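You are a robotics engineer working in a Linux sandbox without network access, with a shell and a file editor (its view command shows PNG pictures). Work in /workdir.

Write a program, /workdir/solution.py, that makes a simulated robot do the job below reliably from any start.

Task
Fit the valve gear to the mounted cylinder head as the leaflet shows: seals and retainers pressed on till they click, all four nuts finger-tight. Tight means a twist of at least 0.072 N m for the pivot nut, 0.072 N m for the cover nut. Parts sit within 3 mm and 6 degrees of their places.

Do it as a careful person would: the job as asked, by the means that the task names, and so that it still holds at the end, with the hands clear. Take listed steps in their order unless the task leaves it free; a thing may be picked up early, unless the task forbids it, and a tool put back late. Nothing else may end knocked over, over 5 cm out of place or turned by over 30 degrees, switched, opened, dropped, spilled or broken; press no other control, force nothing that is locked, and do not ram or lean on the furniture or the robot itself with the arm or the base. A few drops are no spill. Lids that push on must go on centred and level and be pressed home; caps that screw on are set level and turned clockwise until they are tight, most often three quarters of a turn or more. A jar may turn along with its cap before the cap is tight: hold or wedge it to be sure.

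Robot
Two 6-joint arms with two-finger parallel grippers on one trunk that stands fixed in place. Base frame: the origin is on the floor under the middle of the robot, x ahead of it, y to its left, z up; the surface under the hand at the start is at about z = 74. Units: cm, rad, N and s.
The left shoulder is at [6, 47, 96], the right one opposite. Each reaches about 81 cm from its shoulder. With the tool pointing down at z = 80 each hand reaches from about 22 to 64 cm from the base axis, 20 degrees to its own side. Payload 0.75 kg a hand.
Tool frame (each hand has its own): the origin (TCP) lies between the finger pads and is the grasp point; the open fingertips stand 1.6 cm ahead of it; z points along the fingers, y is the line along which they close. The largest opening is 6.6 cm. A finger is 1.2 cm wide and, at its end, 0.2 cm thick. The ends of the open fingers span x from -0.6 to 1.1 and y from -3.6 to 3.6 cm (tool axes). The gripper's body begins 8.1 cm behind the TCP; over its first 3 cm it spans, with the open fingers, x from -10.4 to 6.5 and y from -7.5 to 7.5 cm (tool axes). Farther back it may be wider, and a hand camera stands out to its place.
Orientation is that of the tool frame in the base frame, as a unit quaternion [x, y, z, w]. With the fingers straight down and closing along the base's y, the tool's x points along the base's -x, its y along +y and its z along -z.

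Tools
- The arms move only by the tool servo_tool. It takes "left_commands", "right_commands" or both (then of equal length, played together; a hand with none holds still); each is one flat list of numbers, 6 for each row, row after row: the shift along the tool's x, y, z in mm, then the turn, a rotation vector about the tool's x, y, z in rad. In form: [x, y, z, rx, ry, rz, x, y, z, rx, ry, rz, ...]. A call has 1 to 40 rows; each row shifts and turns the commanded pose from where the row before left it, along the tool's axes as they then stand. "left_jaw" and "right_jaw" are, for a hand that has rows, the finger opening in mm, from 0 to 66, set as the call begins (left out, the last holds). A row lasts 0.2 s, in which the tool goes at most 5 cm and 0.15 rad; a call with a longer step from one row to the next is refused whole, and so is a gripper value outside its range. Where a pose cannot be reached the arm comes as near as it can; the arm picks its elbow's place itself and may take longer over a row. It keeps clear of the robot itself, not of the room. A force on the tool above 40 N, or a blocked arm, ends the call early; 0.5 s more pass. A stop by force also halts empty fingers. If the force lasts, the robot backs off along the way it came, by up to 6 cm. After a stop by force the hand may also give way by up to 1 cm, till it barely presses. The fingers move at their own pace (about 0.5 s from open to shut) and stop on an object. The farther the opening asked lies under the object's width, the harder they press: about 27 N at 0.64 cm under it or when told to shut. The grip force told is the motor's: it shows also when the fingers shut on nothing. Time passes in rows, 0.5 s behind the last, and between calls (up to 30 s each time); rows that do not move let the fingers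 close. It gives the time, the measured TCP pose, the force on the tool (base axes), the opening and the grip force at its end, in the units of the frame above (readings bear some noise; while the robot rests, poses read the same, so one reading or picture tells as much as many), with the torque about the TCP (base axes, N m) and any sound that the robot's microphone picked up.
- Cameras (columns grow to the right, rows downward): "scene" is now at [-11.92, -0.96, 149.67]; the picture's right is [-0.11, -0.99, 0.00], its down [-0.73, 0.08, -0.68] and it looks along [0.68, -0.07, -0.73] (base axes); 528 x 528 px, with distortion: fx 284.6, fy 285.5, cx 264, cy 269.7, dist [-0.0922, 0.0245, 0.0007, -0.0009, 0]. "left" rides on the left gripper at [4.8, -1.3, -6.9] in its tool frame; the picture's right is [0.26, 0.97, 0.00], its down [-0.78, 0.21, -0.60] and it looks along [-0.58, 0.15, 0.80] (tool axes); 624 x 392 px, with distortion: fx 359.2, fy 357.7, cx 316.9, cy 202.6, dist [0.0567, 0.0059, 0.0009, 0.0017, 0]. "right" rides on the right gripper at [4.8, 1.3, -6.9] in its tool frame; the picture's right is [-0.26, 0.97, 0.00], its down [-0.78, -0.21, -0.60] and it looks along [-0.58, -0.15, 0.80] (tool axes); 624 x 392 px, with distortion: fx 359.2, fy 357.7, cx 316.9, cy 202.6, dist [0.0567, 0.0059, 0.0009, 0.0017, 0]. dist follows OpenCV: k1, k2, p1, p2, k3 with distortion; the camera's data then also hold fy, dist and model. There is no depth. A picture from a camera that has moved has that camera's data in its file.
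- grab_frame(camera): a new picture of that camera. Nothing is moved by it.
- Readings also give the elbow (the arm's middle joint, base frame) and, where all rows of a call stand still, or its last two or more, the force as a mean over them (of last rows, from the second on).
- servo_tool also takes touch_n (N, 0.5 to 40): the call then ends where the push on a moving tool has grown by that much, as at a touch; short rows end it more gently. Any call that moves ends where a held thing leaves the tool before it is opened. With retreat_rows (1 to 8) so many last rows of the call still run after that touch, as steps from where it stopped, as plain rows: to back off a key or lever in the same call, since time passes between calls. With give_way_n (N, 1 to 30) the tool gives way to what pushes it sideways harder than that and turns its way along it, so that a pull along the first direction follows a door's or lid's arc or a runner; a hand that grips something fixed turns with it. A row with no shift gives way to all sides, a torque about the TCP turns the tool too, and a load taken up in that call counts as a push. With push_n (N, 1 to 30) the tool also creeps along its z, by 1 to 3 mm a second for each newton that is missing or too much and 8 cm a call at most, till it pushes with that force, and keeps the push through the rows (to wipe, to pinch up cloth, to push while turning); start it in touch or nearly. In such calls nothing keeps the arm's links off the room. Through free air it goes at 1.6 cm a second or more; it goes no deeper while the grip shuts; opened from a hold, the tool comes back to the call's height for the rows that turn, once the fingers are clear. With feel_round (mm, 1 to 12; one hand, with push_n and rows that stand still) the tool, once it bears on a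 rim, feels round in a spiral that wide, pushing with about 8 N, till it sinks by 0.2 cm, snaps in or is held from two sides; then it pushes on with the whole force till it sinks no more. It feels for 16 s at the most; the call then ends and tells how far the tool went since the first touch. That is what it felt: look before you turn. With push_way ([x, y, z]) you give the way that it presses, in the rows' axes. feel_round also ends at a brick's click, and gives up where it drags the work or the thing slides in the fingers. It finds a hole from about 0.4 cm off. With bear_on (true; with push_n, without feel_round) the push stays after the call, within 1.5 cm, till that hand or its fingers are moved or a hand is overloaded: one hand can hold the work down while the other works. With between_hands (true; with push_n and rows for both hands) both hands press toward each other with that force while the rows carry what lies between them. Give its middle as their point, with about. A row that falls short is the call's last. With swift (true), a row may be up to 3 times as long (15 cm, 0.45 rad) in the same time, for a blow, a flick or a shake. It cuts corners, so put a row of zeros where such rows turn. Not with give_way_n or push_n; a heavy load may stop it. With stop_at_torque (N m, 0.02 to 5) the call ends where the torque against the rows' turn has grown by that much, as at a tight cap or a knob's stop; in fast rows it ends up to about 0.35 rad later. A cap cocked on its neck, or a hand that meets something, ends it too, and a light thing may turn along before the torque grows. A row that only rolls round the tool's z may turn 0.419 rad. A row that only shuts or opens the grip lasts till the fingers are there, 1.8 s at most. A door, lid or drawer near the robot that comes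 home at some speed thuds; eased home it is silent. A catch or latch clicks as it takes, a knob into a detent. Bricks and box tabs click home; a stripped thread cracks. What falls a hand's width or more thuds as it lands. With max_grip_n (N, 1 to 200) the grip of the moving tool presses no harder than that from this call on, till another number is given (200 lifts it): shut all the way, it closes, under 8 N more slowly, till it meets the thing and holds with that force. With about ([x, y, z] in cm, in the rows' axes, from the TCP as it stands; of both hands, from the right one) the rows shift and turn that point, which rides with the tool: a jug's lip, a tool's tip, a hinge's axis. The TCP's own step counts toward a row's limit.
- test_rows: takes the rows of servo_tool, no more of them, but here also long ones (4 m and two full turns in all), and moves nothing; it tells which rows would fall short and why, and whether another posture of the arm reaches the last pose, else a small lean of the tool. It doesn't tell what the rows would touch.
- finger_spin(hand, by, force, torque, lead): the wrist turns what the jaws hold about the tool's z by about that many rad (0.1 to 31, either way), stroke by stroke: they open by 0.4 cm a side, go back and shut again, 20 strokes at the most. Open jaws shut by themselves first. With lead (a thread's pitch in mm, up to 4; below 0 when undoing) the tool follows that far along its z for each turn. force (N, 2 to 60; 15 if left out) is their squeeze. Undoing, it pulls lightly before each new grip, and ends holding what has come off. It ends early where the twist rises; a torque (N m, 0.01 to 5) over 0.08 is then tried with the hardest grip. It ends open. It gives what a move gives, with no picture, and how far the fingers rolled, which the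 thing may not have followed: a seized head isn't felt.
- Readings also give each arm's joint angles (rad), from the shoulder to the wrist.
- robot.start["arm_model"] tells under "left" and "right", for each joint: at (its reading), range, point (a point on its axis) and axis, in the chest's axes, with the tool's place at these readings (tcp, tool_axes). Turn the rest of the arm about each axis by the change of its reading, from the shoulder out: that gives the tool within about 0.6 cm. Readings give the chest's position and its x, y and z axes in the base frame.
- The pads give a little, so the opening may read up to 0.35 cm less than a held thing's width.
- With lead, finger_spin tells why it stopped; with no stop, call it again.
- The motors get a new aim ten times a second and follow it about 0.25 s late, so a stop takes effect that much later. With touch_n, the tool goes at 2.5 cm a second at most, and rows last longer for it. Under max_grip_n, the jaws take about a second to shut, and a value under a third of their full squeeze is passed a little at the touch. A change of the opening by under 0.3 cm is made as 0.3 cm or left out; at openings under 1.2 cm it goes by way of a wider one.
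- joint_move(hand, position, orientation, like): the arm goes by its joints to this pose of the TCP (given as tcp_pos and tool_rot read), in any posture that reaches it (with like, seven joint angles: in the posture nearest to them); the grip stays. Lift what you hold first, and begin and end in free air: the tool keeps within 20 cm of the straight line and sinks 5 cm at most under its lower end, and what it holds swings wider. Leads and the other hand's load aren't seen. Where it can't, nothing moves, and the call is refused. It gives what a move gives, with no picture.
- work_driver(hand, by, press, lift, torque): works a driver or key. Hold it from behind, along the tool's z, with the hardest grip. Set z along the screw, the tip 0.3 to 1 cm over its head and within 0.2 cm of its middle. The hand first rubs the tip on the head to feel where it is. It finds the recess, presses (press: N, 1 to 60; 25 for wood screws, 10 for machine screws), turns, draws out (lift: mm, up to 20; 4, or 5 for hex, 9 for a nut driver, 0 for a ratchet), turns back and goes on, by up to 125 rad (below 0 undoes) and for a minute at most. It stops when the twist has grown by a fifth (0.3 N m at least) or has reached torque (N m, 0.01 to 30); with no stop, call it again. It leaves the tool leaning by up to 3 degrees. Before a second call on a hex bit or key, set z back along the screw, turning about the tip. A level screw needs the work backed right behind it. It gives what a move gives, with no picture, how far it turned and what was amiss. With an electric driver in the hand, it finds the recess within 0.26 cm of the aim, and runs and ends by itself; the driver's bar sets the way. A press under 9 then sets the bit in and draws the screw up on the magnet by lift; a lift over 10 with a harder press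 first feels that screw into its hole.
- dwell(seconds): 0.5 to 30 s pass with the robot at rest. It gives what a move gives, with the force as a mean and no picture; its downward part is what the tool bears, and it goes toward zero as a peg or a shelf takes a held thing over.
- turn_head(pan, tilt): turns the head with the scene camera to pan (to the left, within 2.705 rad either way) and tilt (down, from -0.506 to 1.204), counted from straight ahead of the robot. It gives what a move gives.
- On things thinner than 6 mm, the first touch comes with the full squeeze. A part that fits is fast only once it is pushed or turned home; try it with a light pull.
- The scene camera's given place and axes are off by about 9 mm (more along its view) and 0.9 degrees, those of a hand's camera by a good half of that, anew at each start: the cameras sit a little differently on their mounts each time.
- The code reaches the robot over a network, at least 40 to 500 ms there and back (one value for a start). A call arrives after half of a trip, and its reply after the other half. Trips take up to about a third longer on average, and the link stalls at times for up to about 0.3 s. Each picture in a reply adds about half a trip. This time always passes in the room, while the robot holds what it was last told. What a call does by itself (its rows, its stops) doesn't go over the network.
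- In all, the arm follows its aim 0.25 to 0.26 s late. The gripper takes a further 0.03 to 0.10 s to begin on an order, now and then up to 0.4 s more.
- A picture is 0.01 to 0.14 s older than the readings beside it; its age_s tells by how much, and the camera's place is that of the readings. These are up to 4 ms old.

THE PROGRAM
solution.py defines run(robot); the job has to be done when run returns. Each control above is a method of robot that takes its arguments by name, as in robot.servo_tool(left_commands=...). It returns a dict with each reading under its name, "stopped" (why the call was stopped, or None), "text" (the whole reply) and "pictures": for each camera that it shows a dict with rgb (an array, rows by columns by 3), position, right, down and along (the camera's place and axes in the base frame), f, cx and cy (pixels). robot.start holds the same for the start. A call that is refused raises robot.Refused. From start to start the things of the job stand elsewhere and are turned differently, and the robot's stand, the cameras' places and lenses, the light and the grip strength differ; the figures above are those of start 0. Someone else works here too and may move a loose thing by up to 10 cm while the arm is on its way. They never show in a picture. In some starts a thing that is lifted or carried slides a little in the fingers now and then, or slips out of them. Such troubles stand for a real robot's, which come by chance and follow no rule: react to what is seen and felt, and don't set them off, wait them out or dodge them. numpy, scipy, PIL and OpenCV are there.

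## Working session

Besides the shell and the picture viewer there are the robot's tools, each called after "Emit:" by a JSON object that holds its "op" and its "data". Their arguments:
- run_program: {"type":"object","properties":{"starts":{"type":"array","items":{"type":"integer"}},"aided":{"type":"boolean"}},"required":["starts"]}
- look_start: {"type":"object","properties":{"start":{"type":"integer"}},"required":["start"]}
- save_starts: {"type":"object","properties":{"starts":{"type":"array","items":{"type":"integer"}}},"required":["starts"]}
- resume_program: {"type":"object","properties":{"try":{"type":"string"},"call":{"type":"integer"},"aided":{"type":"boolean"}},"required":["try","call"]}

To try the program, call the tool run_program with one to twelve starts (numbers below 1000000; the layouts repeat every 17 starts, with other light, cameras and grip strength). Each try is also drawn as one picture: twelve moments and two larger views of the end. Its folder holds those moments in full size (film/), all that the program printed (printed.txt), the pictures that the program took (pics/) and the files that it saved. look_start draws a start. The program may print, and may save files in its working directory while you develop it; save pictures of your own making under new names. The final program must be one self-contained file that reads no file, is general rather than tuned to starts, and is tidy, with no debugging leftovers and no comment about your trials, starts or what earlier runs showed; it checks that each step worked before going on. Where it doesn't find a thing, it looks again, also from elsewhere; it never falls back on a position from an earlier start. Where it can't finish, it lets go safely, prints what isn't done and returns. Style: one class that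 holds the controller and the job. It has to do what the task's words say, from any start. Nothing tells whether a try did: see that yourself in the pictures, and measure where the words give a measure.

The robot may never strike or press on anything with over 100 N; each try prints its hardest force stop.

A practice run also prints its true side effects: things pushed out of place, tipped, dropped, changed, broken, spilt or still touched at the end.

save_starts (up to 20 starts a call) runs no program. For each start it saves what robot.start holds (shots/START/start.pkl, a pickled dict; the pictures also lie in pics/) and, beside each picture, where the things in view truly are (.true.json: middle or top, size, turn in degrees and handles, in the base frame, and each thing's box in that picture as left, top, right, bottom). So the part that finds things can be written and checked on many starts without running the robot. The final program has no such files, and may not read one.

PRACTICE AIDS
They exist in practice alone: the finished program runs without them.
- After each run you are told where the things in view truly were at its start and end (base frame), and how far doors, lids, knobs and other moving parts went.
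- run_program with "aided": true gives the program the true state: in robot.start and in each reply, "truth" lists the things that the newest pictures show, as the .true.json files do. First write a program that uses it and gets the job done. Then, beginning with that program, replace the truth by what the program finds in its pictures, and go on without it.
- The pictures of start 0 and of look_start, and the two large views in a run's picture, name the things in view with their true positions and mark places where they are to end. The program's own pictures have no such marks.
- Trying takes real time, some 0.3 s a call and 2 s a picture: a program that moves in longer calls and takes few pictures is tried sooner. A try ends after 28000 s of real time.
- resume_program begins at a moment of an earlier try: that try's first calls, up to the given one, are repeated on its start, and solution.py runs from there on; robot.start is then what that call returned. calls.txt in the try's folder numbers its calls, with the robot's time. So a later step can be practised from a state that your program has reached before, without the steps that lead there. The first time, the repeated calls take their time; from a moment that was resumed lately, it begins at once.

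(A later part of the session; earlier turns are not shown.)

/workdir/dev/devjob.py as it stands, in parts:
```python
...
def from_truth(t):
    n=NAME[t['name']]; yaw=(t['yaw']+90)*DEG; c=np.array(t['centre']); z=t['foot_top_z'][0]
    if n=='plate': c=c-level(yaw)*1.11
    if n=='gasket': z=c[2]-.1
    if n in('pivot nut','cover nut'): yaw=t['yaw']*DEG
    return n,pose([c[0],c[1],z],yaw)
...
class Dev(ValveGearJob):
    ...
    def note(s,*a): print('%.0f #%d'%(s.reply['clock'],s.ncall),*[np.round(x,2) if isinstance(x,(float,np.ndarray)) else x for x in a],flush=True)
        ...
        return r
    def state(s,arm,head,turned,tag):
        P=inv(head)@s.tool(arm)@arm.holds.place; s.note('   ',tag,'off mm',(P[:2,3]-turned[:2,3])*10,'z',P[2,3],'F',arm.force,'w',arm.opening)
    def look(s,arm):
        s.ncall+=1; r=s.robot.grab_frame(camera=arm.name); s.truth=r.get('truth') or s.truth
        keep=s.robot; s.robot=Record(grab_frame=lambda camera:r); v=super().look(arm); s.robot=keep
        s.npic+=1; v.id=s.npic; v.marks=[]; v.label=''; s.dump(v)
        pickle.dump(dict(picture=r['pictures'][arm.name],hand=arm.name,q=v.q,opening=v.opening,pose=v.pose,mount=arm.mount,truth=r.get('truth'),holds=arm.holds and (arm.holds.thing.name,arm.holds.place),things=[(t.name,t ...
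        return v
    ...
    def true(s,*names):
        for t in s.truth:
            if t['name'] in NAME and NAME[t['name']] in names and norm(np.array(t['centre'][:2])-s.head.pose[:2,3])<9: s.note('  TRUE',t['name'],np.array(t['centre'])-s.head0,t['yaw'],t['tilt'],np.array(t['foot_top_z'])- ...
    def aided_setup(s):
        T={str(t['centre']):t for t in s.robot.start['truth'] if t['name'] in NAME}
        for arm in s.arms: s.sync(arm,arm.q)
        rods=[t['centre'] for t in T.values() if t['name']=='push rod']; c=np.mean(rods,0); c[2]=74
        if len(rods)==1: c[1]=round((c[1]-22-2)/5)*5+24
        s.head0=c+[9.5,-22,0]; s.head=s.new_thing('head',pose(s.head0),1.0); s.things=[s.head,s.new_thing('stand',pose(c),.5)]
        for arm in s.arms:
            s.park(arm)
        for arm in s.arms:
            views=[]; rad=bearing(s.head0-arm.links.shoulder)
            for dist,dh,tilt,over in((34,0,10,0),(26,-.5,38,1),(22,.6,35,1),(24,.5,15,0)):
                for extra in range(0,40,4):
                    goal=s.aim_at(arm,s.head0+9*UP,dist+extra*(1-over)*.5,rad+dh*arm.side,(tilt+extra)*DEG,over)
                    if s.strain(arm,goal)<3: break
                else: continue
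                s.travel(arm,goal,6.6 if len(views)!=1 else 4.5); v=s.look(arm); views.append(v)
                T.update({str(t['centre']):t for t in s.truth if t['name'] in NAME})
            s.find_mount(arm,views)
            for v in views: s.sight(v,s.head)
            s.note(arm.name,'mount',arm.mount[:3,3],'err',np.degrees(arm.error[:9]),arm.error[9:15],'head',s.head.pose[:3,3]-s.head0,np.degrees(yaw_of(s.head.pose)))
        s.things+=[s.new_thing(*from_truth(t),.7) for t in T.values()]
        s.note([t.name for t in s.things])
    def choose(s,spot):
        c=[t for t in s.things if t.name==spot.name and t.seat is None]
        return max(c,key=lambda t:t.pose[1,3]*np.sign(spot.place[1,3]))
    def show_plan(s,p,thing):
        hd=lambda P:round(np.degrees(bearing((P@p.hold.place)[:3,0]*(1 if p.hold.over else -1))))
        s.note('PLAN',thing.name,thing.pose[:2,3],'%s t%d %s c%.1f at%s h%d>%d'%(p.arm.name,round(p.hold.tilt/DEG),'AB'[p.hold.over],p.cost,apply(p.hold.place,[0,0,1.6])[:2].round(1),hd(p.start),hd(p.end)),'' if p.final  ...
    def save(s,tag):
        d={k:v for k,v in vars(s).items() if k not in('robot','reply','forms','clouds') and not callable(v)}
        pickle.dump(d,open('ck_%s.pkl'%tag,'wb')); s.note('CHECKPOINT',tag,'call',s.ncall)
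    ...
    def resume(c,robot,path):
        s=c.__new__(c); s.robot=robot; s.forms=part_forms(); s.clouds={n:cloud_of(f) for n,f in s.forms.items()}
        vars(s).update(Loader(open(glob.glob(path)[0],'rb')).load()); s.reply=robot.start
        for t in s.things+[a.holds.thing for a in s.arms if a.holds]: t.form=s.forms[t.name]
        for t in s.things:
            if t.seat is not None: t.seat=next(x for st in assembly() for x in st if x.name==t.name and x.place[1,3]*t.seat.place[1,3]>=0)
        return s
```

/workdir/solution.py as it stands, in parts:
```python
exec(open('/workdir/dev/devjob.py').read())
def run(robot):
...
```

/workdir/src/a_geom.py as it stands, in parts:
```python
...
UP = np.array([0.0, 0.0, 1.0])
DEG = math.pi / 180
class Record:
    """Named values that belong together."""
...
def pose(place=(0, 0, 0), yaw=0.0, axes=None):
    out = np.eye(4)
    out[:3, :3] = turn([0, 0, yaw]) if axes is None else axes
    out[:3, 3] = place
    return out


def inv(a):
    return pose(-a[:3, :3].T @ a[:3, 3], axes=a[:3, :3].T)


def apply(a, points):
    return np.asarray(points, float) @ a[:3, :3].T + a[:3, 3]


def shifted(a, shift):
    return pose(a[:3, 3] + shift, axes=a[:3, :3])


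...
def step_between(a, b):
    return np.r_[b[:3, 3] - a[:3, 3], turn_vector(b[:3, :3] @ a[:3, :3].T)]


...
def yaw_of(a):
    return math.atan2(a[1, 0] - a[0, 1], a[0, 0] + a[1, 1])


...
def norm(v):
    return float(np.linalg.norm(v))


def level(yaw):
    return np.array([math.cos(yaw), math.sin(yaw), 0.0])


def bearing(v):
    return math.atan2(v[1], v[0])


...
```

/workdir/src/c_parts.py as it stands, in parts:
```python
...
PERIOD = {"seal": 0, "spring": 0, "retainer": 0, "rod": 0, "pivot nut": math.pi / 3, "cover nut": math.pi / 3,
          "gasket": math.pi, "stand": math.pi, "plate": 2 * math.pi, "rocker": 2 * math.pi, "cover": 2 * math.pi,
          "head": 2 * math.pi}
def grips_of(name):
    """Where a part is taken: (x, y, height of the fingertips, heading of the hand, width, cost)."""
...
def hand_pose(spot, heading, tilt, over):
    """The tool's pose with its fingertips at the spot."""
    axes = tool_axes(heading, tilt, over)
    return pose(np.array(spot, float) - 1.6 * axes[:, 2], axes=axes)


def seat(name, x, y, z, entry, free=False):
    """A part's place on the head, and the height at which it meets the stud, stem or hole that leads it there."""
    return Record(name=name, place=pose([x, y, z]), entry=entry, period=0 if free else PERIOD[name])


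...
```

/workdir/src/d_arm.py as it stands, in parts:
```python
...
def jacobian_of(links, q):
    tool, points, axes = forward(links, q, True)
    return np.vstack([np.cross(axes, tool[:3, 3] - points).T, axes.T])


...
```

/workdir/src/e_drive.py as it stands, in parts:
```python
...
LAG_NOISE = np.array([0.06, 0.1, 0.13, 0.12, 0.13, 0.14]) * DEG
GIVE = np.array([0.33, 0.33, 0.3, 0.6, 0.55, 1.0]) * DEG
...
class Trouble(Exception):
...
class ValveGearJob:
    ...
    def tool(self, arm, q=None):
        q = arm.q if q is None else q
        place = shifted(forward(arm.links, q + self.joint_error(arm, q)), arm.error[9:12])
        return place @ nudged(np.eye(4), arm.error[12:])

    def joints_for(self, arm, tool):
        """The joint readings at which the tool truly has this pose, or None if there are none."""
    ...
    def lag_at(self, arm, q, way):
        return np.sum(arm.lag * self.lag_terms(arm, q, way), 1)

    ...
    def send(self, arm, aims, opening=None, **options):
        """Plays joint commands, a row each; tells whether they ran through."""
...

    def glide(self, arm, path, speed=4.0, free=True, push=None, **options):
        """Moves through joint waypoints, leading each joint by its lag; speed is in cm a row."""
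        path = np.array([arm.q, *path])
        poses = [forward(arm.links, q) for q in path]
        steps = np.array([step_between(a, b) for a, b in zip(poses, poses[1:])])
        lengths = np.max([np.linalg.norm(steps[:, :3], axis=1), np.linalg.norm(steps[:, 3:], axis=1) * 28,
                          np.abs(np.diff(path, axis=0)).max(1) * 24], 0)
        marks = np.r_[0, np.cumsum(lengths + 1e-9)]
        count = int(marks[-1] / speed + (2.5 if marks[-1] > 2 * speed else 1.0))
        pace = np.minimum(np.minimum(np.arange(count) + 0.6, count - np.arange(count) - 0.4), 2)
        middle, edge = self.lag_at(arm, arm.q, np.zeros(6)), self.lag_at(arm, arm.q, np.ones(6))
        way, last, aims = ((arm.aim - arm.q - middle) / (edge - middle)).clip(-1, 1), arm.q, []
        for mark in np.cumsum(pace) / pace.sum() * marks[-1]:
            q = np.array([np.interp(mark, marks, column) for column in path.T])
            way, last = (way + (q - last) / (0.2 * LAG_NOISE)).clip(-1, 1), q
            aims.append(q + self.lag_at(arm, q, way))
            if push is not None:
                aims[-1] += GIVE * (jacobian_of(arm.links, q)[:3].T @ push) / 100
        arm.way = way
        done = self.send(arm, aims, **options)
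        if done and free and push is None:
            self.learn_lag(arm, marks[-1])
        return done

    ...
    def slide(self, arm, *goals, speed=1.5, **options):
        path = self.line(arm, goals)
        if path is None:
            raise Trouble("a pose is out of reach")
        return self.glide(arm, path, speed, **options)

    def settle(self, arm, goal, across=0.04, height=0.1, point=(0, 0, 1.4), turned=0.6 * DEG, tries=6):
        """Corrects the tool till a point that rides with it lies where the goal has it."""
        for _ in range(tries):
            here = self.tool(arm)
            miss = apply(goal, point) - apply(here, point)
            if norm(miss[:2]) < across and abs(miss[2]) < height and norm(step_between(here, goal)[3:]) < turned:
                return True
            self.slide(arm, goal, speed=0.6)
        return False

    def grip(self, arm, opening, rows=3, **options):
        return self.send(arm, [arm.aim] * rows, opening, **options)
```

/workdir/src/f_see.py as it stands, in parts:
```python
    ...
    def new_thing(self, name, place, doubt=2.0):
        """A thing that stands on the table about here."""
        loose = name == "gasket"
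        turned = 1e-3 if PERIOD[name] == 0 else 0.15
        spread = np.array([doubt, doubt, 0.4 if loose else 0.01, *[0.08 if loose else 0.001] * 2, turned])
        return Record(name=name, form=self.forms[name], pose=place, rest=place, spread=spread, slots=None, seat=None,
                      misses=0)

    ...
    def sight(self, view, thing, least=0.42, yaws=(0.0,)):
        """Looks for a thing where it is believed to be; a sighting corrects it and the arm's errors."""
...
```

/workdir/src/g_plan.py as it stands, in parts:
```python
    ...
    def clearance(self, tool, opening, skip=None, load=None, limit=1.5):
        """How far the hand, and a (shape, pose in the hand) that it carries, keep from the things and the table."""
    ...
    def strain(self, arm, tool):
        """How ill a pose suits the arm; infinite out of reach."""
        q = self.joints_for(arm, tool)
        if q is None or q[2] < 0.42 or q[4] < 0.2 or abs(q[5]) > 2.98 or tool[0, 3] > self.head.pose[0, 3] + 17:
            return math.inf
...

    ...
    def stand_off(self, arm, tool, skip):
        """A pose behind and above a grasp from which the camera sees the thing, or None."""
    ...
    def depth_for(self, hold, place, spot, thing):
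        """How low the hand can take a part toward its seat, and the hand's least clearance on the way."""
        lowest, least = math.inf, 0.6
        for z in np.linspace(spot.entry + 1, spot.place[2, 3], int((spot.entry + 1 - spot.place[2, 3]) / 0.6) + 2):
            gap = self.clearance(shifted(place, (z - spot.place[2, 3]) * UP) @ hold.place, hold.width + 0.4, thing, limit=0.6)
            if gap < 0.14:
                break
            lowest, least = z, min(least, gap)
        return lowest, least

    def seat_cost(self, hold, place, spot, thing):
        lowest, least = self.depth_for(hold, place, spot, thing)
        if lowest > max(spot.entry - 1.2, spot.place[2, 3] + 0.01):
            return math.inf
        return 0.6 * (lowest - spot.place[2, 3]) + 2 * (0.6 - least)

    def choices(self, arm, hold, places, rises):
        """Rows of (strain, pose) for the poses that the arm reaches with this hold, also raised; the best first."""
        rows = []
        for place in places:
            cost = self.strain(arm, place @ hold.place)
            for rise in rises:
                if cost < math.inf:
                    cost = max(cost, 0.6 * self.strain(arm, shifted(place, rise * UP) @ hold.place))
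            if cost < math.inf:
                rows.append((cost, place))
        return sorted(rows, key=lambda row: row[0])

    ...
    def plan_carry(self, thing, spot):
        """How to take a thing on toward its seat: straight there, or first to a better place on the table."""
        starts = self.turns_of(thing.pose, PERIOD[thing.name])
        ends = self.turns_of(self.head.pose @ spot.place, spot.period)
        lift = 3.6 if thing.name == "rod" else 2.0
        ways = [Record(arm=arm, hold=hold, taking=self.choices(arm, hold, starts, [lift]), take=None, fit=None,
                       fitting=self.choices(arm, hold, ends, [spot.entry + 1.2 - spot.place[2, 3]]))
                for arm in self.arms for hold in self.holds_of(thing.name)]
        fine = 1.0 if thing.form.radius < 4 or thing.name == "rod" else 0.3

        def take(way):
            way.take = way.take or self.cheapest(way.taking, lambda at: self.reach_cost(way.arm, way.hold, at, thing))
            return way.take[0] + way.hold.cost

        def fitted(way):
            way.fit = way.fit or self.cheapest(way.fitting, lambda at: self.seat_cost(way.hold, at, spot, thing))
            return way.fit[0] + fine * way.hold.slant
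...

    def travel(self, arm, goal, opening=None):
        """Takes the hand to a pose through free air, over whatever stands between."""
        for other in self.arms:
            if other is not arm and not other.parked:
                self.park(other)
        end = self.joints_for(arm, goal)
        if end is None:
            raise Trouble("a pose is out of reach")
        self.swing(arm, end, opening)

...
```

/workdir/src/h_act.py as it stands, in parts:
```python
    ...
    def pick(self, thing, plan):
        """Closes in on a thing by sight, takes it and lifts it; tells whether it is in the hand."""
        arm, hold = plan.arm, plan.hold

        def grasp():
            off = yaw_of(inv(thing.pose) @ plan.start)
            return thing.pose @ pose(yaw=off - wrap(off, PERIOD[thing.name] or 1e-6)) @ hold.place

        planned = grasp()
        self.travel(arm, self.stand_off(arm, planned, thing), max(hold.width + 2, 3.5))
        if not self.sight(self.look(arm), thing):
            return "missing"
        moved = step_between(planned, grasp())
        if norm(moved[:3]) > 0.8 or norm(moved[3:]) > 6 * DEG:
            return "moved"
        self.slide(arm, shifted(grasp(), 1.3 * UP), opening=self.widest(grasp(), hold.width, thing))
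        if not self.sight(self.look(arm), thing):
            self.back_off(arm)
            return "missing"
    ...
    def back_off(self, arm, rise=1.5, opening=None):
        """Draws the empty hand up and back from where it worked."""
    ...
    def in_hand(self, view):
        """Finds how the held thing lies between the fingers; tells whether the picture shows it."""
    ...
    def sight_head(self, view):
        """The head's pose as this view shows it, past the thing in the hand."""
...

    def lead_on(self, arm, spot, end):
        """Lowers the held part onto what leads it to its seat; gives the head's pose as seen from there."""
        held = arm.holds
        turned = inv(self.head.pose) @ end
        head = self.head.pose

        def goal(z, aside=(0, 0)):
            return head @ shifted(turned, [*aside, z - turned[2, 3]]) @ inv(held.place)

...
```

```bash
cd /workdir && python - <<'E'
p='src/c_parts.py'; s=open(p).read()
a=s.index('def seat(name'); 
s=s[:a]+'''def seat(name, x, y, z, gates, leave=None):
    """A part's place on the head, the heights at which it meets a stud's tip, a step or a hole, and where to let go."""
    return Record(name=name, place=pose([x, y, z]), gates=gates, entry=gates[0], leave=z if leave is None else leave,
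                  period=0 if "nut" in name else PERIOD[name])


def assembly():
    """The leaflet's steps in their order."""
    sides = (1, -1)
    return [[seat("seal", -2.3, 2.2 * s, 8.9, [12.3], 11.7) for s in sides],
            [seat("spring", -2.3, 2.2 * s, 8.4, [12.3], 8.9) for s in sides],
            [seat("retainer", -2.3, 2.2 * s, 11.1, [12.3], 11.7) for s in sides],
            [seat("plate", 0.4, 0, 9.3, [14.0, 12.14], 9.6)],
            [seat("rod", 2.8, 2.2 * s, 1.5, [9.5, 8.4], 2.0) for s in sides],
            [seat("rocker", 0.4, 2.2 * s, 12.14, [14.0], 12.3) for s in sides],
            [seat("pivot nut", 0.4, 2.2 * s, 13.05, [14.0], 13.8) for s in sides],
            [seat("gasket", 0, 0, 9.3, [16.0], 9.6)],
            [seat("cover", 0, 0, 9.5, [16.0], 9.7)],
            [seat("cover nut", 0, 5.7 * s, 15.0, [16.0], 15.8) for s in sides]]


SQUEEZE = {"gasket": 6.0}

# The parts that click home: their height, and the opening at which both fingertips stand on them.
PRESSED = {"seal": (0.9, 0.92), "retainer": (0.9, 1.3)}
'''
open(p,'w').write(s)

p='src/e_drive.py'; s=open(p).read()
s=s.replace('''        way, last, aims = ((arm.aim - arm.q - middle) / (edge - middle)).clip(-1, 1), arm.q, []
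''','''        moving = np.ptp(path, axis=0) > 0.35 * LAG_NOISE
        way, last, aims = ((arm.aim - arm.q - middle) / (edge - middle)).clip(-1, 1), arm.q, []
''')
s=s.replace('''            way, last = (way + (q - last) / (0.2 * LAG_NOISE)).clip(-1, 1), q
            aims.append(q + self.lag_at(arm, q, way))
            if push is not None:
                aims[-1] += GIVE * (jacobian_of(arm.links, q)[:3].T @ push) / 100
''','''            way, last, lead = (way + (q - last) / (0.2 * LAG_NOISE)).clip(-1, 1) * moving, q, 0
            if push is not None:
                lead = GIVE * (jacobian_of(arm.links, q)[:3].T @ push) / 100
                way = (lead / (0.1 * DEG)).clip(-1, 1)
            aims.append(q + self.lag_at(arm, q, way) + lead)
''')
s=s.replace('''def glide(self, arm, path, speed=4.0, free=True, push=None, **options):''','''def glide(self, arm, path, speed=4.0, free=True, push=None, pause=0, **options):''')
s=s.replace('''        done = self.send(arm, aims, **options)''','''        done = self.send(arm, [arm.aim] * pause + aims, **options)''')
s=s.replace('''    def settle(self''','''    def wiggle(self, arm, goal, radius, loops):
        """Moves to a pose while the wrist draws small circles."""
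        end, count = self.joints_for(arm, goal), 8 * loops
        if end is None:
            raise Trouble("a pose is out of reach")
        path, angles = np.linspace(arm.q, end, count + 1)[1:], np.arange(1, count + 1) * math.pi / 4
        swing = radius / arm.links.hand * np.minimum(np.minimum(angles / 4, (angles[-1] - angles) / 2), 1)
        path[:, 3] += swing * np.sin(angles) / max(math.sin(end[4]), 0.4)
        path[:, 4] += swing * np.cos(angles)
        return self.glide(arm, path, max(radius, norm(step_between(self.tool(arm), goal)[:3]) / count), free=False)

    def settle(self''')
open(p,'w').write(s)

p='src/g_plan.py'; s=open(p).read()
s=s.replace('''        for z in np.linspace(spot.entry + 1, spot.place[2, 3], int((spot.entry + 1 - spot.place[2, 3]) / 0.6) + 2):''','''        for z in np.linspace(spot.entry + 1, spot.leave, int((spot.entry + 1 - spot.leave) / 0.6) + 2):''')
s=s.replace('''        if lowest > max(spot.entry - 1.2, spot.place[2, 3] + 0.01):
            return math.inf
        return 0.6 * (lowest - spot.place[2, 3]) + 2 * (0.6 - least)''','''        if lowest > max(min(spot.entry - 1.2, spot.gates[-1] - 0.5), spot.leave + 0.01):
            return math.inf
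        return 0.6 * (lowest - spot.leave) + 2 * (0.6 - least)''')
s=s.replace('''    def choices(self, arm, hold, places, rises):
        """Rows of (strain, pose) for the poses that the arm reaches with this hold, also raised; the best first."""''','''    def choices(self, arm, hold, places, moves):
        """Rows of (strain, pose) for the poses that the arm reaches with this hold, also after the moves; best first."""''')
s=s.replace('''            for rise in rises:
                if cost < math.inf:
                    cost = max(cost, 0.6 * self.strain(arm, shifted(place, rise * UP) @ hold.place))''','''            for move in moves:
                if cost < math.inf:
                    cost = max(cost, 0.6 * self.strain(arm, place @ move @ hold.place))''')
s=s.replace('''        lift = 3.6 if thing.name == "rod" else 2.0
''','''        lift = pose(UP * (3.6 if thing.name == "rod" else 2.0))
        moves = [pose(UP * (spot.entry + 1.3 - spot.place[2, 3]))]
        moves += [pose(UP, -angle * DEG) for angle in (30, 60) if "nut" in thing.name]
''')
s=s.replace('''fitting=self.choices(arm, hold, ends, [spot.entry + 1.2 - spot.place[2, 3]]))''','''fitting=self.choices(arm, hold, ends, moves))''')
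s=s.replace('''fine = 1.0 if thing.form.radius < 4 or thing.name == "rod" else 0.3''','''fine = 0.1 if thing.name in ("gasket", "cover", "pivot nut", "cover nut") else 0.6''')
s=s.replace('''        return 0.6 * (lowest - spot.leave) + 2 * (0.6 - least)''','''        for angle in (20, 40, 60) if "nut" in spot.name else ():
            turned = place @ pose(UP * (spot.leave - spot.place[2, 3]), -angle * DEG) @ hold.place
            least = min(least, self.clearance(turned, hold.width + 0.8, thing, limit=0.6))
        return 0.6 * (lowest - spot.leave) + 2 * (0.6 - least) if least > 0.14 else math.inf''')
s=s.replace('''    def travel(self''','''    def plan_strokes(self, spot, width):
        """The arm, the hand's tilt and the range of headings for turning a nut on its stud."""
        best, tips = (math.inf, None), apply(self.head.pose @ spot.place, [0, 0, 0.6])
        for arm, tilt, over in itertools.product(self.arms, np.arange(0, 46, 5) * DEG, (0, 1)):
            headings = bearing(tips - arm.links.shoulder) + np.arange(120, -121, -15) * DEG
            costs = np.array([max(self.strain(arm, hand_pose(tips + up * UP, heading, tilt, over)) for up in (0, 1))
                              for heading in headings])
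            if np.sum(costs < math.inf) < 5 or tilt + costs.min() > best[0]:
                continue
            for k in np.flatnonzero(costs < math.inf):
                room = self.clearance(hand_pose(tips, headings[k], tilt, over), width + 0.9, limit=0.8)
                costs[k] += 4 * (0.8 - room) if room > 0.2 else math.inf
            for steps, extra in ((8, 0.0), (4, 1.0)):
                for k in range(len(headings) - steps):
                    joints = [self.joints_for(arm, hand_pose(tips, heading, tilt, over)) for heading in headings[k:k + steps + 1]]
                    cost = costs[k:k + steps + 1].max() + extra + tilt + 0.5 * over
                    if cost < best[0] and np.abs(np.diff(joints, axis=0)).max() < 0.8:
                        best = (cost, Record(arm=arm, tilt=tilt, over=over, first=headings[k], last=headings[k + steps]))
        return best[1]

    def travel(self''')
open(p,'w').write(s)

p='src/h_act.py'; s=open(p).read()
a=s.index('    def lead_on')
s=s[:a]+'''    def let_go(self, arm, place, spare=0.7):
        """Opens the fingers round a thing that now has about this pose."""
        held, arm.holds = arm.holds, None
        self.grip(arm, held.hold.width + spare)
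        thing = self.new_thing(held.thing.name, place, 0.4)
        self.things.append(thing)
        return thing

    def set_down(self, arm, place):
        """Stands the held thing on the table."""
        def goal(rise):
            return shifted(place, rise * UP) @ inv(arm.holds.place)

        self.travel(arm, goal(2.0))
        self.in_hand(self.look(arm))
        self.slide(arm, goal(0.4), speed=0.6)
        self.slide(arm, goal(-0.1), speed=0.2, free=False)
        self.let_go(arm, place, 0.9)
        self.back_off(arm)

    # ------------------------------------------------------------------------- fitting

    @staticmethod
    def goal(arm, z, aside=(0, 0), yaw=0.0):
        """The tool's pose at which the held part stands over its seat at this height."""
        held = arm.holds
        return held.head @ shifted(held.seated, [*aside, z - held.seated[2, 3]]) @ pose(yaw=yaw) @ inv(held.place)

    def height(self, arm):
        return (inv(arm.holds.head) @ self.tool(arm) @ arm.holds.place)[2, 3]

    def take_aim(self, arm):
        view = self.look(arm)
        if not self.in_hand(view):
            raise Trouble("the part is not in the hand")
        arm.holds.head = self.sight_head(view)

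    def pass_gate(self, arm, gate, depth, tight):
        """Eases the held part past a stud's tip, a step or a hole's rim; tells whether it went."""
        for attempt in range(10):
            aside = level(attempt * 2.4)[:2] * 0.06 * math.sqrt(max(attempt - 1, 0))
            self.slide(arm, self.goal(arm, gate + 0.35, aside), speed=0.5, free=not tight)
            self.settle(arm, self.goal(arm, gate + 0.2, aside), across=0.05, height=0.15, point=arm.holds.place[:3, 3], tries=4)
            self.state(arm, "over %.2f" % gate)
            if attempt or tight:
                self.wiggle(arm, self.goal(arm, gate - 0.25, aside), 0.09, 4)
            else:
                self.slide(arm, self.goal(arm, gate - 0.15, aside), speed=0.15, free=False)
            self.state(arm, "at")
            self.slide(arm, self.goal(arm, gate - depth, aside), speed=0.15, free=False)
            self.take_aim(arm)
            self.state(arm, "past")
            self.true(arm.holds.thing.name)
            if self.height(arm) < gate - 0.6 * depth:
                return True
            self.slide(arm, self.goal(arm, gate + 0.6), speed=0.5, free=False)
            self.take_aim(arm)
        return False

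    def bring_over(self, arm, spot, end):
        """Carries the held part to just above what leads it to its seat."""
        held = arm.holds
        held.head, held.seated = self.head.pose, inv(self.head.pose) @ end
        self.travel(arm, self.goal(arm, spot.entry + 1.3))
        self.take_aim(arm)
        self.slide(arm, self.goal(arm, spot.entry + 0.7), speed=0.6)
        self.take_aim(arm)

    def put_on(self, arm, spot, end):
        """Leads the held part down to its seat, or as near to it as the fingers can go, and lets go."""
        held = arm.holds
        self.bring_over(arm, spot, end)
        lowest = min(self.depth_for(held.hold, end, spot, None)[0], spot.gates[-1] - 0.55)
        for gate in spot.gates:
            if not self.pass_gate(arm, gate, 0.55, gate != spot.entry):
                raise Trouble(f"the {spot.name} does not go on")
        while self.height(arm) > lowest + 0.25:
            was = self.height(arm)
            self.slide(arm, self.goal(arm, max(was - 1.0, lowest)), speed=0.25, free=False)
            self.state(arm, "down")
            if was - self.height(arm) < 0.4 * min(was - lowest, 1.0):
                break
        self.look(arm)
        self.true(spot.name)
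        head = held.head
        thing = self.let_go(arm, self.head.pose @ held.seated)
        thing.seat = spot
        if spot.name in PRESSED:
            self.look(arm)
            self.true(spot.name)
            self.press_home(arm, spot, head)
        self.back_off(arm, 3)
        return thing

    def press_home(self, arm, spot, head):
        """Presses a part down with both fingertips, harder and harder, till it clicks."""
        (height, opening), axes = PRESSED[spot.name], self.tool(arm)[:3, :3]
        corner = np.array([np.clip(-4 * axes[2, 0], -0.5, 0.5), 0, 1.6])
        top = pose(apply(head @ spot.place, height * UP) - axes @ corner, axes=axes)
        self.sounds.clear()
        self.slide(arm, shifted(top, (spot.entry + 0.5 - spot.place[2, 3]) * UP), speed=0.6, free=False)
        self.grip(arm, opening, 5)
        self.slide(arm, shifted(top, 0.6 * UP), speed=0.3, free=False)
        self.settle(arm, shifted(top, 0.4 * UP), across=0.07, height=0.2, point=corner, tries=3)
        self.slide(arm, top, speed=0.2, free=False)
        for force in (5, 10, 15, 20, 25, 30):
            done = self.glide(arm, [self.joints_for(arm, top)], push=-force * UP)
            self.note("    press", force, (apply(self.tool(arm), corner) - apply(top, corner)) * 10, arm.force, arm.opening)
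            if self.sounds or not done:
                break
        self.slide(arm, shifted(top, 0.5 * UP), speed=0.3, free=False)
        return "snap" in self.sounds or "click" in self.sounds

    # ---------------------------------------------------------------------------- nuts

    def start_nut(self, arm, spot, end):
        """Sets the held nut on its stud and turns it till the thread holds it against a light pull."""
        held = arm.holds
        self.bring_over(arm, spot, end)
        for attempt in range(8):
            aside = level(attempt * 2.4)[:2] * 0.06 * math.sqrt(max(attempt - 1, 0))
            self.slide(arm, self.goal(arm, spot.entry + 0.35, aside), speed=0.5)
            self.settle(arm, self.goal(arm, spot.entry + 0.2, aside), across=0.04, height=0.15, point=held.place[:3, 3])
            self.state(arm, "over")
            self.wiggle(arm, self.goal(arm, spot.leave - 0.2, aside), 0.07 if attempt else 0.03, 3)
            self.state(arm, "on")
            self.look(arm); self.true(spot.name)
            self.slide(arm, *(self.goal(arm, spot.leave - 0.25, aside, -angle * DEG) for angle in range(10, 61, 10)),
                       speed=2.5, free=False)
            self.state(arm, "turned")
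            was = self.height(arm)
            self.slide(arm, self.goal(arm, was + 0.7, aside, -60 * DEG), speed=0.2, free=False)
            self.state(arm, "pulled")
            self.look(arm); self.true(spot.name)
            if self.height(arm) < was + 0.35:
                self.slide(arm, self.goal(arm, spot.leave, aside, -60 * DEG), speed=0.3, free=False)
                place = self.head.pose @ shifted(held.seated, (spot.leave - spot.place[2, 3]) * UP) @ pose(yaw=-60 * DEG)
                thing = self.let_go(arm, place, 0.9)
                thing.seat = spot
                self.back_off(arm, 1.0)
                return thing
            self.slide(arm, *(self.goal(arm, spot.entry + 0.8, yaw=-angle * DEG) for angle in range(60, -1, -10)), speed=3)
            self.take_aim(arm)
        raise Trouble(f"the {spot.name} does not take the thread")

    def tighten(self, nut):
        """Turns a started nut stroke by stroke till it no longer follows a firm grip."""
        spot, (*_, offset, width, _) = nut.seat, grips_of(nut.name)[0]
        self.things.remove(nut)
        plan = self.plan_strokes(spot, width)
        self.things.append(nut)
        arm, sixth = plan.arm, 60 * DEG
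        self.note("STROKES", arm.name, np.degrees([plan.tilt, plan.first, plan.last]), plan.over)
        head, z, phase = self.head.pose, spot.leave, yaw_of(nut.pose) + offset

        def at(heading, rise=0.0):
            return hand_pose(apply(head, [*spot.place[:2, 3], z + 0.6 + rise]), heading, plan.tilt, plan.over)

        def swing_to(start, heading, **options):
            headings = np.linspace(start, heading, int(abs(heading - start) / (8 * DEG)) + 2)[1:]
            return self.slide(arm, *map(at, headings), speed=4, **options)

        first = plan.first - (plan.first - phase + 5 * DEG) % sixth + 5 * DEG
        self.travel(arm, at(first, 1.6), width + 1.1)
        head = self.sight_head(self.look(arm))
        self.slide(arm, at(first), speed=0.5)
        for stroke in range(70):
            self.settle(arm, at(first), across=0.12, height=0.15, turned=2 * DEG, tries=3)
            self.grip(arm, 0, 5, max_grip_n=16)
            widths = [arm.opening]
            ran = swing_to(first, first - 25 * DEG, free=False)
            widths.append(arm.opening)
            if ran and widths[1] < width + 0.03:
                ran = swing_to(first - 25 * DEG, plan.last, free=False)
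                widths.append(arm.opening)
            if not ran or max(widths) > width + 0.03 or stroke % 6 == 0:
                self.note("   stroke", stroke, np.array(widths), z, arm.force)
            if not ran or max(widths) > width + 0.03:
                break
            z = max(z - 0.125 * (first - plan.last) / (2 * math.pi), spot.place[2, 3])
            swing_to(plan.last, plan.first, opening=width + 1.0, pause=2)
            first = plan.first
        self.grip(arm, width + 1.0)
        nut.pose = self.head.pose @ spot.place
        self.back_off(arm, 2)
'''
s=s.replace("self.travel(arm, self.stand_off(arm, planned, thing), max(hold.width + 2, 3.5))\n        if not self.sight(self.look(arm), thing):","self.travel(arm, self.stand_off(arm, planned, thing), max(hold.width + 2, 3.5))\n        if not self.sight(self.look(arm), thing):")
open(p,'w').write(s)

p='dev/devjob.py'; s=open(p).read()
s=s.replace('''    def state(s,arm,head,turned,tag):
        P=inv(head)@s.tool(arm)@arm.holds.place; s.note('   ',tag,'off mm',(P[:2,3]-turned[:2,3])*10,'z',P[2,3],'F',arm.force,'w',arm.opening)''','''    def state(s,arm,tag):
        h=arm.holds; d=step_between(h.seated,inv(h.head)@s.tool(arm)@h.place); s.note('   ',tag,'mm',(d[:2]*10).round(1),'z',s.height(arm),'deg',np.degrees(d[3:]).round(1),'F',arm.force.round(0),'w',arm.opening)''')
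s=s.replace('''s.things+=[s.new_thing(*from_truth(t),.7) for t in T.values()]''','''s.things+=[s.new_thing(*from_truth(t),.7) for t in T.values()]
        for t in s.things[1:]: t.pose=t.rest=s.head.pose@inv(pose(s.head0))@t.pose''')
open(p,'w').write(s)
E
cat > dev/exp5.py <<'E'
exec(open('/workdir/dev/devjob.py').read())
import traceback
def run(robot):
    if RESUME: J=Dev.resume(robot,RESUME)
    else: J=Dev(robot); J.aided_setup()
    for n,spot in enumerate([x for st in assembly() for x in st]):
        if n not in STEPS: continue
        if any(t.seat is not None and t.name==spot.name and t.seat.place[1,3]==spot.place[1,3] for t in J.things): continue
        J.save('%02d'%n)
        if not [t for t in J.things if t.name==spot.name and t.seat is None]: J.note('NO PART',spot.name); continue
        for i in range(6):
            thing=J.choose(spot)
            plan=J.plan_carry(thing,spot)
            if plan is None: J.note('NO PLAN',spot.name); r=None; break
            J.show_plan(plan,thing); arm=plan.arm
            r=J.pick(thing,plan)
            if r=='held':
                if plan.final: break
                J.set_down(arm,plan.end)
            else: J.note(r)
        if r!='held': continue
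        try:
            if 'nut' in spot.name:
                nut=J.start_nut(arm,spot,plan.end)
                if TIGHTEN: J.tighten(nut)
            else: J.put_on(arm,spot,plan.end)
        except Trouble:
            J.note('TROUBLE',traceback.format_exc()[-300:]); return
        J.look(arm); J.note('RESULT',spot.name); J.true(spot.name)
    J.save('end')
E
(cat dev/exp5.py; echo "RESUME=None; STEPS=range(14); TIGHTEN=False") > solution.py; python dev/plantest.py 3 10 14
```

```text
== layout 3 [55.  7.]
  seal       0.4s  [l t15 B c0.6 at[0. 0.] h-8>-20 drop 2.8]
  seal       0.4s  [l t20 B c0.6 at[0. 0.] h-69>-60 drop 2.8]
  spring     0.5s  [l t20 B c0.5 at[0. 0.] h150>-10 drop 0.5]
  spring     0.4s  [l t20 B c0.5 at[0. 0.] h103>-20 drop 0.5]
  retainer   0.5s  [l t15 B c0.5 at[0. 0.] h126>-20 drop 0.6]
  retainer   0.3s  [l t20 B c0.6 at[0. 0.] h-38>-20 drop 0.6]
  plate      0.7s  [r t0 A c5.8 at[1.6 0. ] h-7>-75 STAGE] [l t25 B c3.3 at[2.2 0. ] h-75>0 drop 1.9]
  rod        0.6s  [l t25 B c1.7 at[0. 0.] h160>-20 drop 1.1]
  rod        0.5s  [l t35 B c2.0 at[0. 0.] h150>-70 drop 1.1]
  rocker     0.2s  [l t40 B c1.8 at[0. 0.] h-10>0 drop 0.2]
  rocker     0.1s  [l t35 B c2.3 at[-1.6  0. ] h-110>0 drop 0.2]
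  pivot nut  0.6s  [l t30 B c1.6 at[0. 0.] h-75>-20 drop 0.8]
  pivot nut  2.0s  [r t0 B c4.2 at[0. 0.] h133>150 STAGE] [l t30 B c1.3 at[0. 0.] h-30>0 drop 0.8]
  gasket     0.6s  [r t40 B c3.8 at[-4.7 -2.3] h92>90 drop 2.0]
  cover      0.3s  [l t25 B c4.7 at[0.  5.8] h82>-90 drop 0.2]
  cover nut  0.7s  [l t15 B c1.0 at[0. 0.] h-96>10 drop 0.8]
== layout 10 [55. -8.]
  seal       0.4s  [r t35 B c1.5 at[0. 0.] h14>60 drop 2.8]
  seal       0.4s  [r t15 B c0.6 at[0. 0.] h34>20 drop 2.8]
  spring     0.4s  [r t20 B c0.5 at[0. 0.] h-83>20 drop 0.5]
  spring     0.4s  [r t15 B c0.5 at[0. 0.] h57>10 drop 0.5]
  retainer   0.5s  [r t15 B c0.6 at[0. 0.] h-175>20 drop 0.6]
  retainer   0.4s  [r t10 B c0.5 at[0. 0.] h-157>10 drop 0.6]
  plate      0.2s  [r t25 B c3.5 at[2.2 0. ] h-16>0 drop 1.9]
  rod        0.5s  [r t45 B c4.2 at[0. 0.] h70>80 drop 1.1]
  rod        0.6s  [r t40 B c2.8 at[0. 0.] h70>0 drop 1.6]
  rocker     0.7s  [l t0 A c3.4 at[0. 0.] h-169>75 STAGE] [r t30 B c0.9 at[0. 0.] h75>0 drop 0.2]
  rocker     0.1s  [r t20 B c0.7 at[0. 0.] h-164>0 drop 0.2]
  pivot nut  3.0s  [l t5 A c4.3 at[0. 0.] h-23>-45 STAGE] [r t30 B c1.2 at[0. 0.] h75>80 drop 0.8]
  pivot nut  0.6s  [r t20 B c1.0 at[0. 0.] h-178>80 drop 0.8]
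  gasket     2.6s  [r t10 B c1.4 at[-4.7  0. ] h89>90 drop 0.3]
  cover      1.2s  [l t25 A c8.4 at[0.  5.8] h-7>-75 STAGE] [r t30 B c1.2 at[0. 0.] h15>0 drop 0.2]
  cover nut  0.2s  [l t45 B c2.9 at[0. 0.] h-153>-10 drop 0.8]
== layout 14 [ 50. -18.]
  seal       0.8s  [r t10 B c0.6 at[0. 0.] h79>-140 drop 2.8]
  seal       0.8s  NONE at [62.2 -3. ]
  spring     0.5s  [r t10 B c0.5 at[0. 0.] h42>-150 drop 0.5]
  spring     1.7s  [r t30 B c1.0 at[0. 0.] h-27>-50 drop 0.5]
  retainer   0.6s  [r t10 B c0.5 at[0. 0.] h-152>-140 drop 0.6]
  retainer   0.4s  [r t15 B c0.4 at[0. 0.] h-164>-150 drop 0.6]
  plate      0.1s  [r t5 B c0.6 at[1.6 0. ] h-104>-90 drop 0.3]
  rod        0.8s  [r t25 B c0.9 at[0. 0.] h70>110 drop 0.5]
  rod        0.4s  [r t10 B c0.5 at[0. 0.] h30>10 drop 0.5]
  rocker     0.2s  [r t5 B c0.8 at[0. 0.] h150>-180 drop 0.2]
  rocker     0.6s  NONE at [ 49.2 -26.6]
  pivot nut  1.7s  [r t30 B c1.4 at[0. 0.] h-27>20 drop 0.8]
  gasket     5.3s  [r t5 B c0.9 at[-4.7  0. ] h93>-90 drop 0.3]
  cover      0.7s  [l t35 A c4.4 at[0. 0.] h-102>-60 STAGE] [r t0 A c0.1 at[0. 0.] h-60>0 drop 0.2]
  cover nut  1.3s  NONE at [58.7 -6.9]
  cover nut  2.2s  [r t0 B c0.6 at[0. 0.] h92>-110 drop 0.8]
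```

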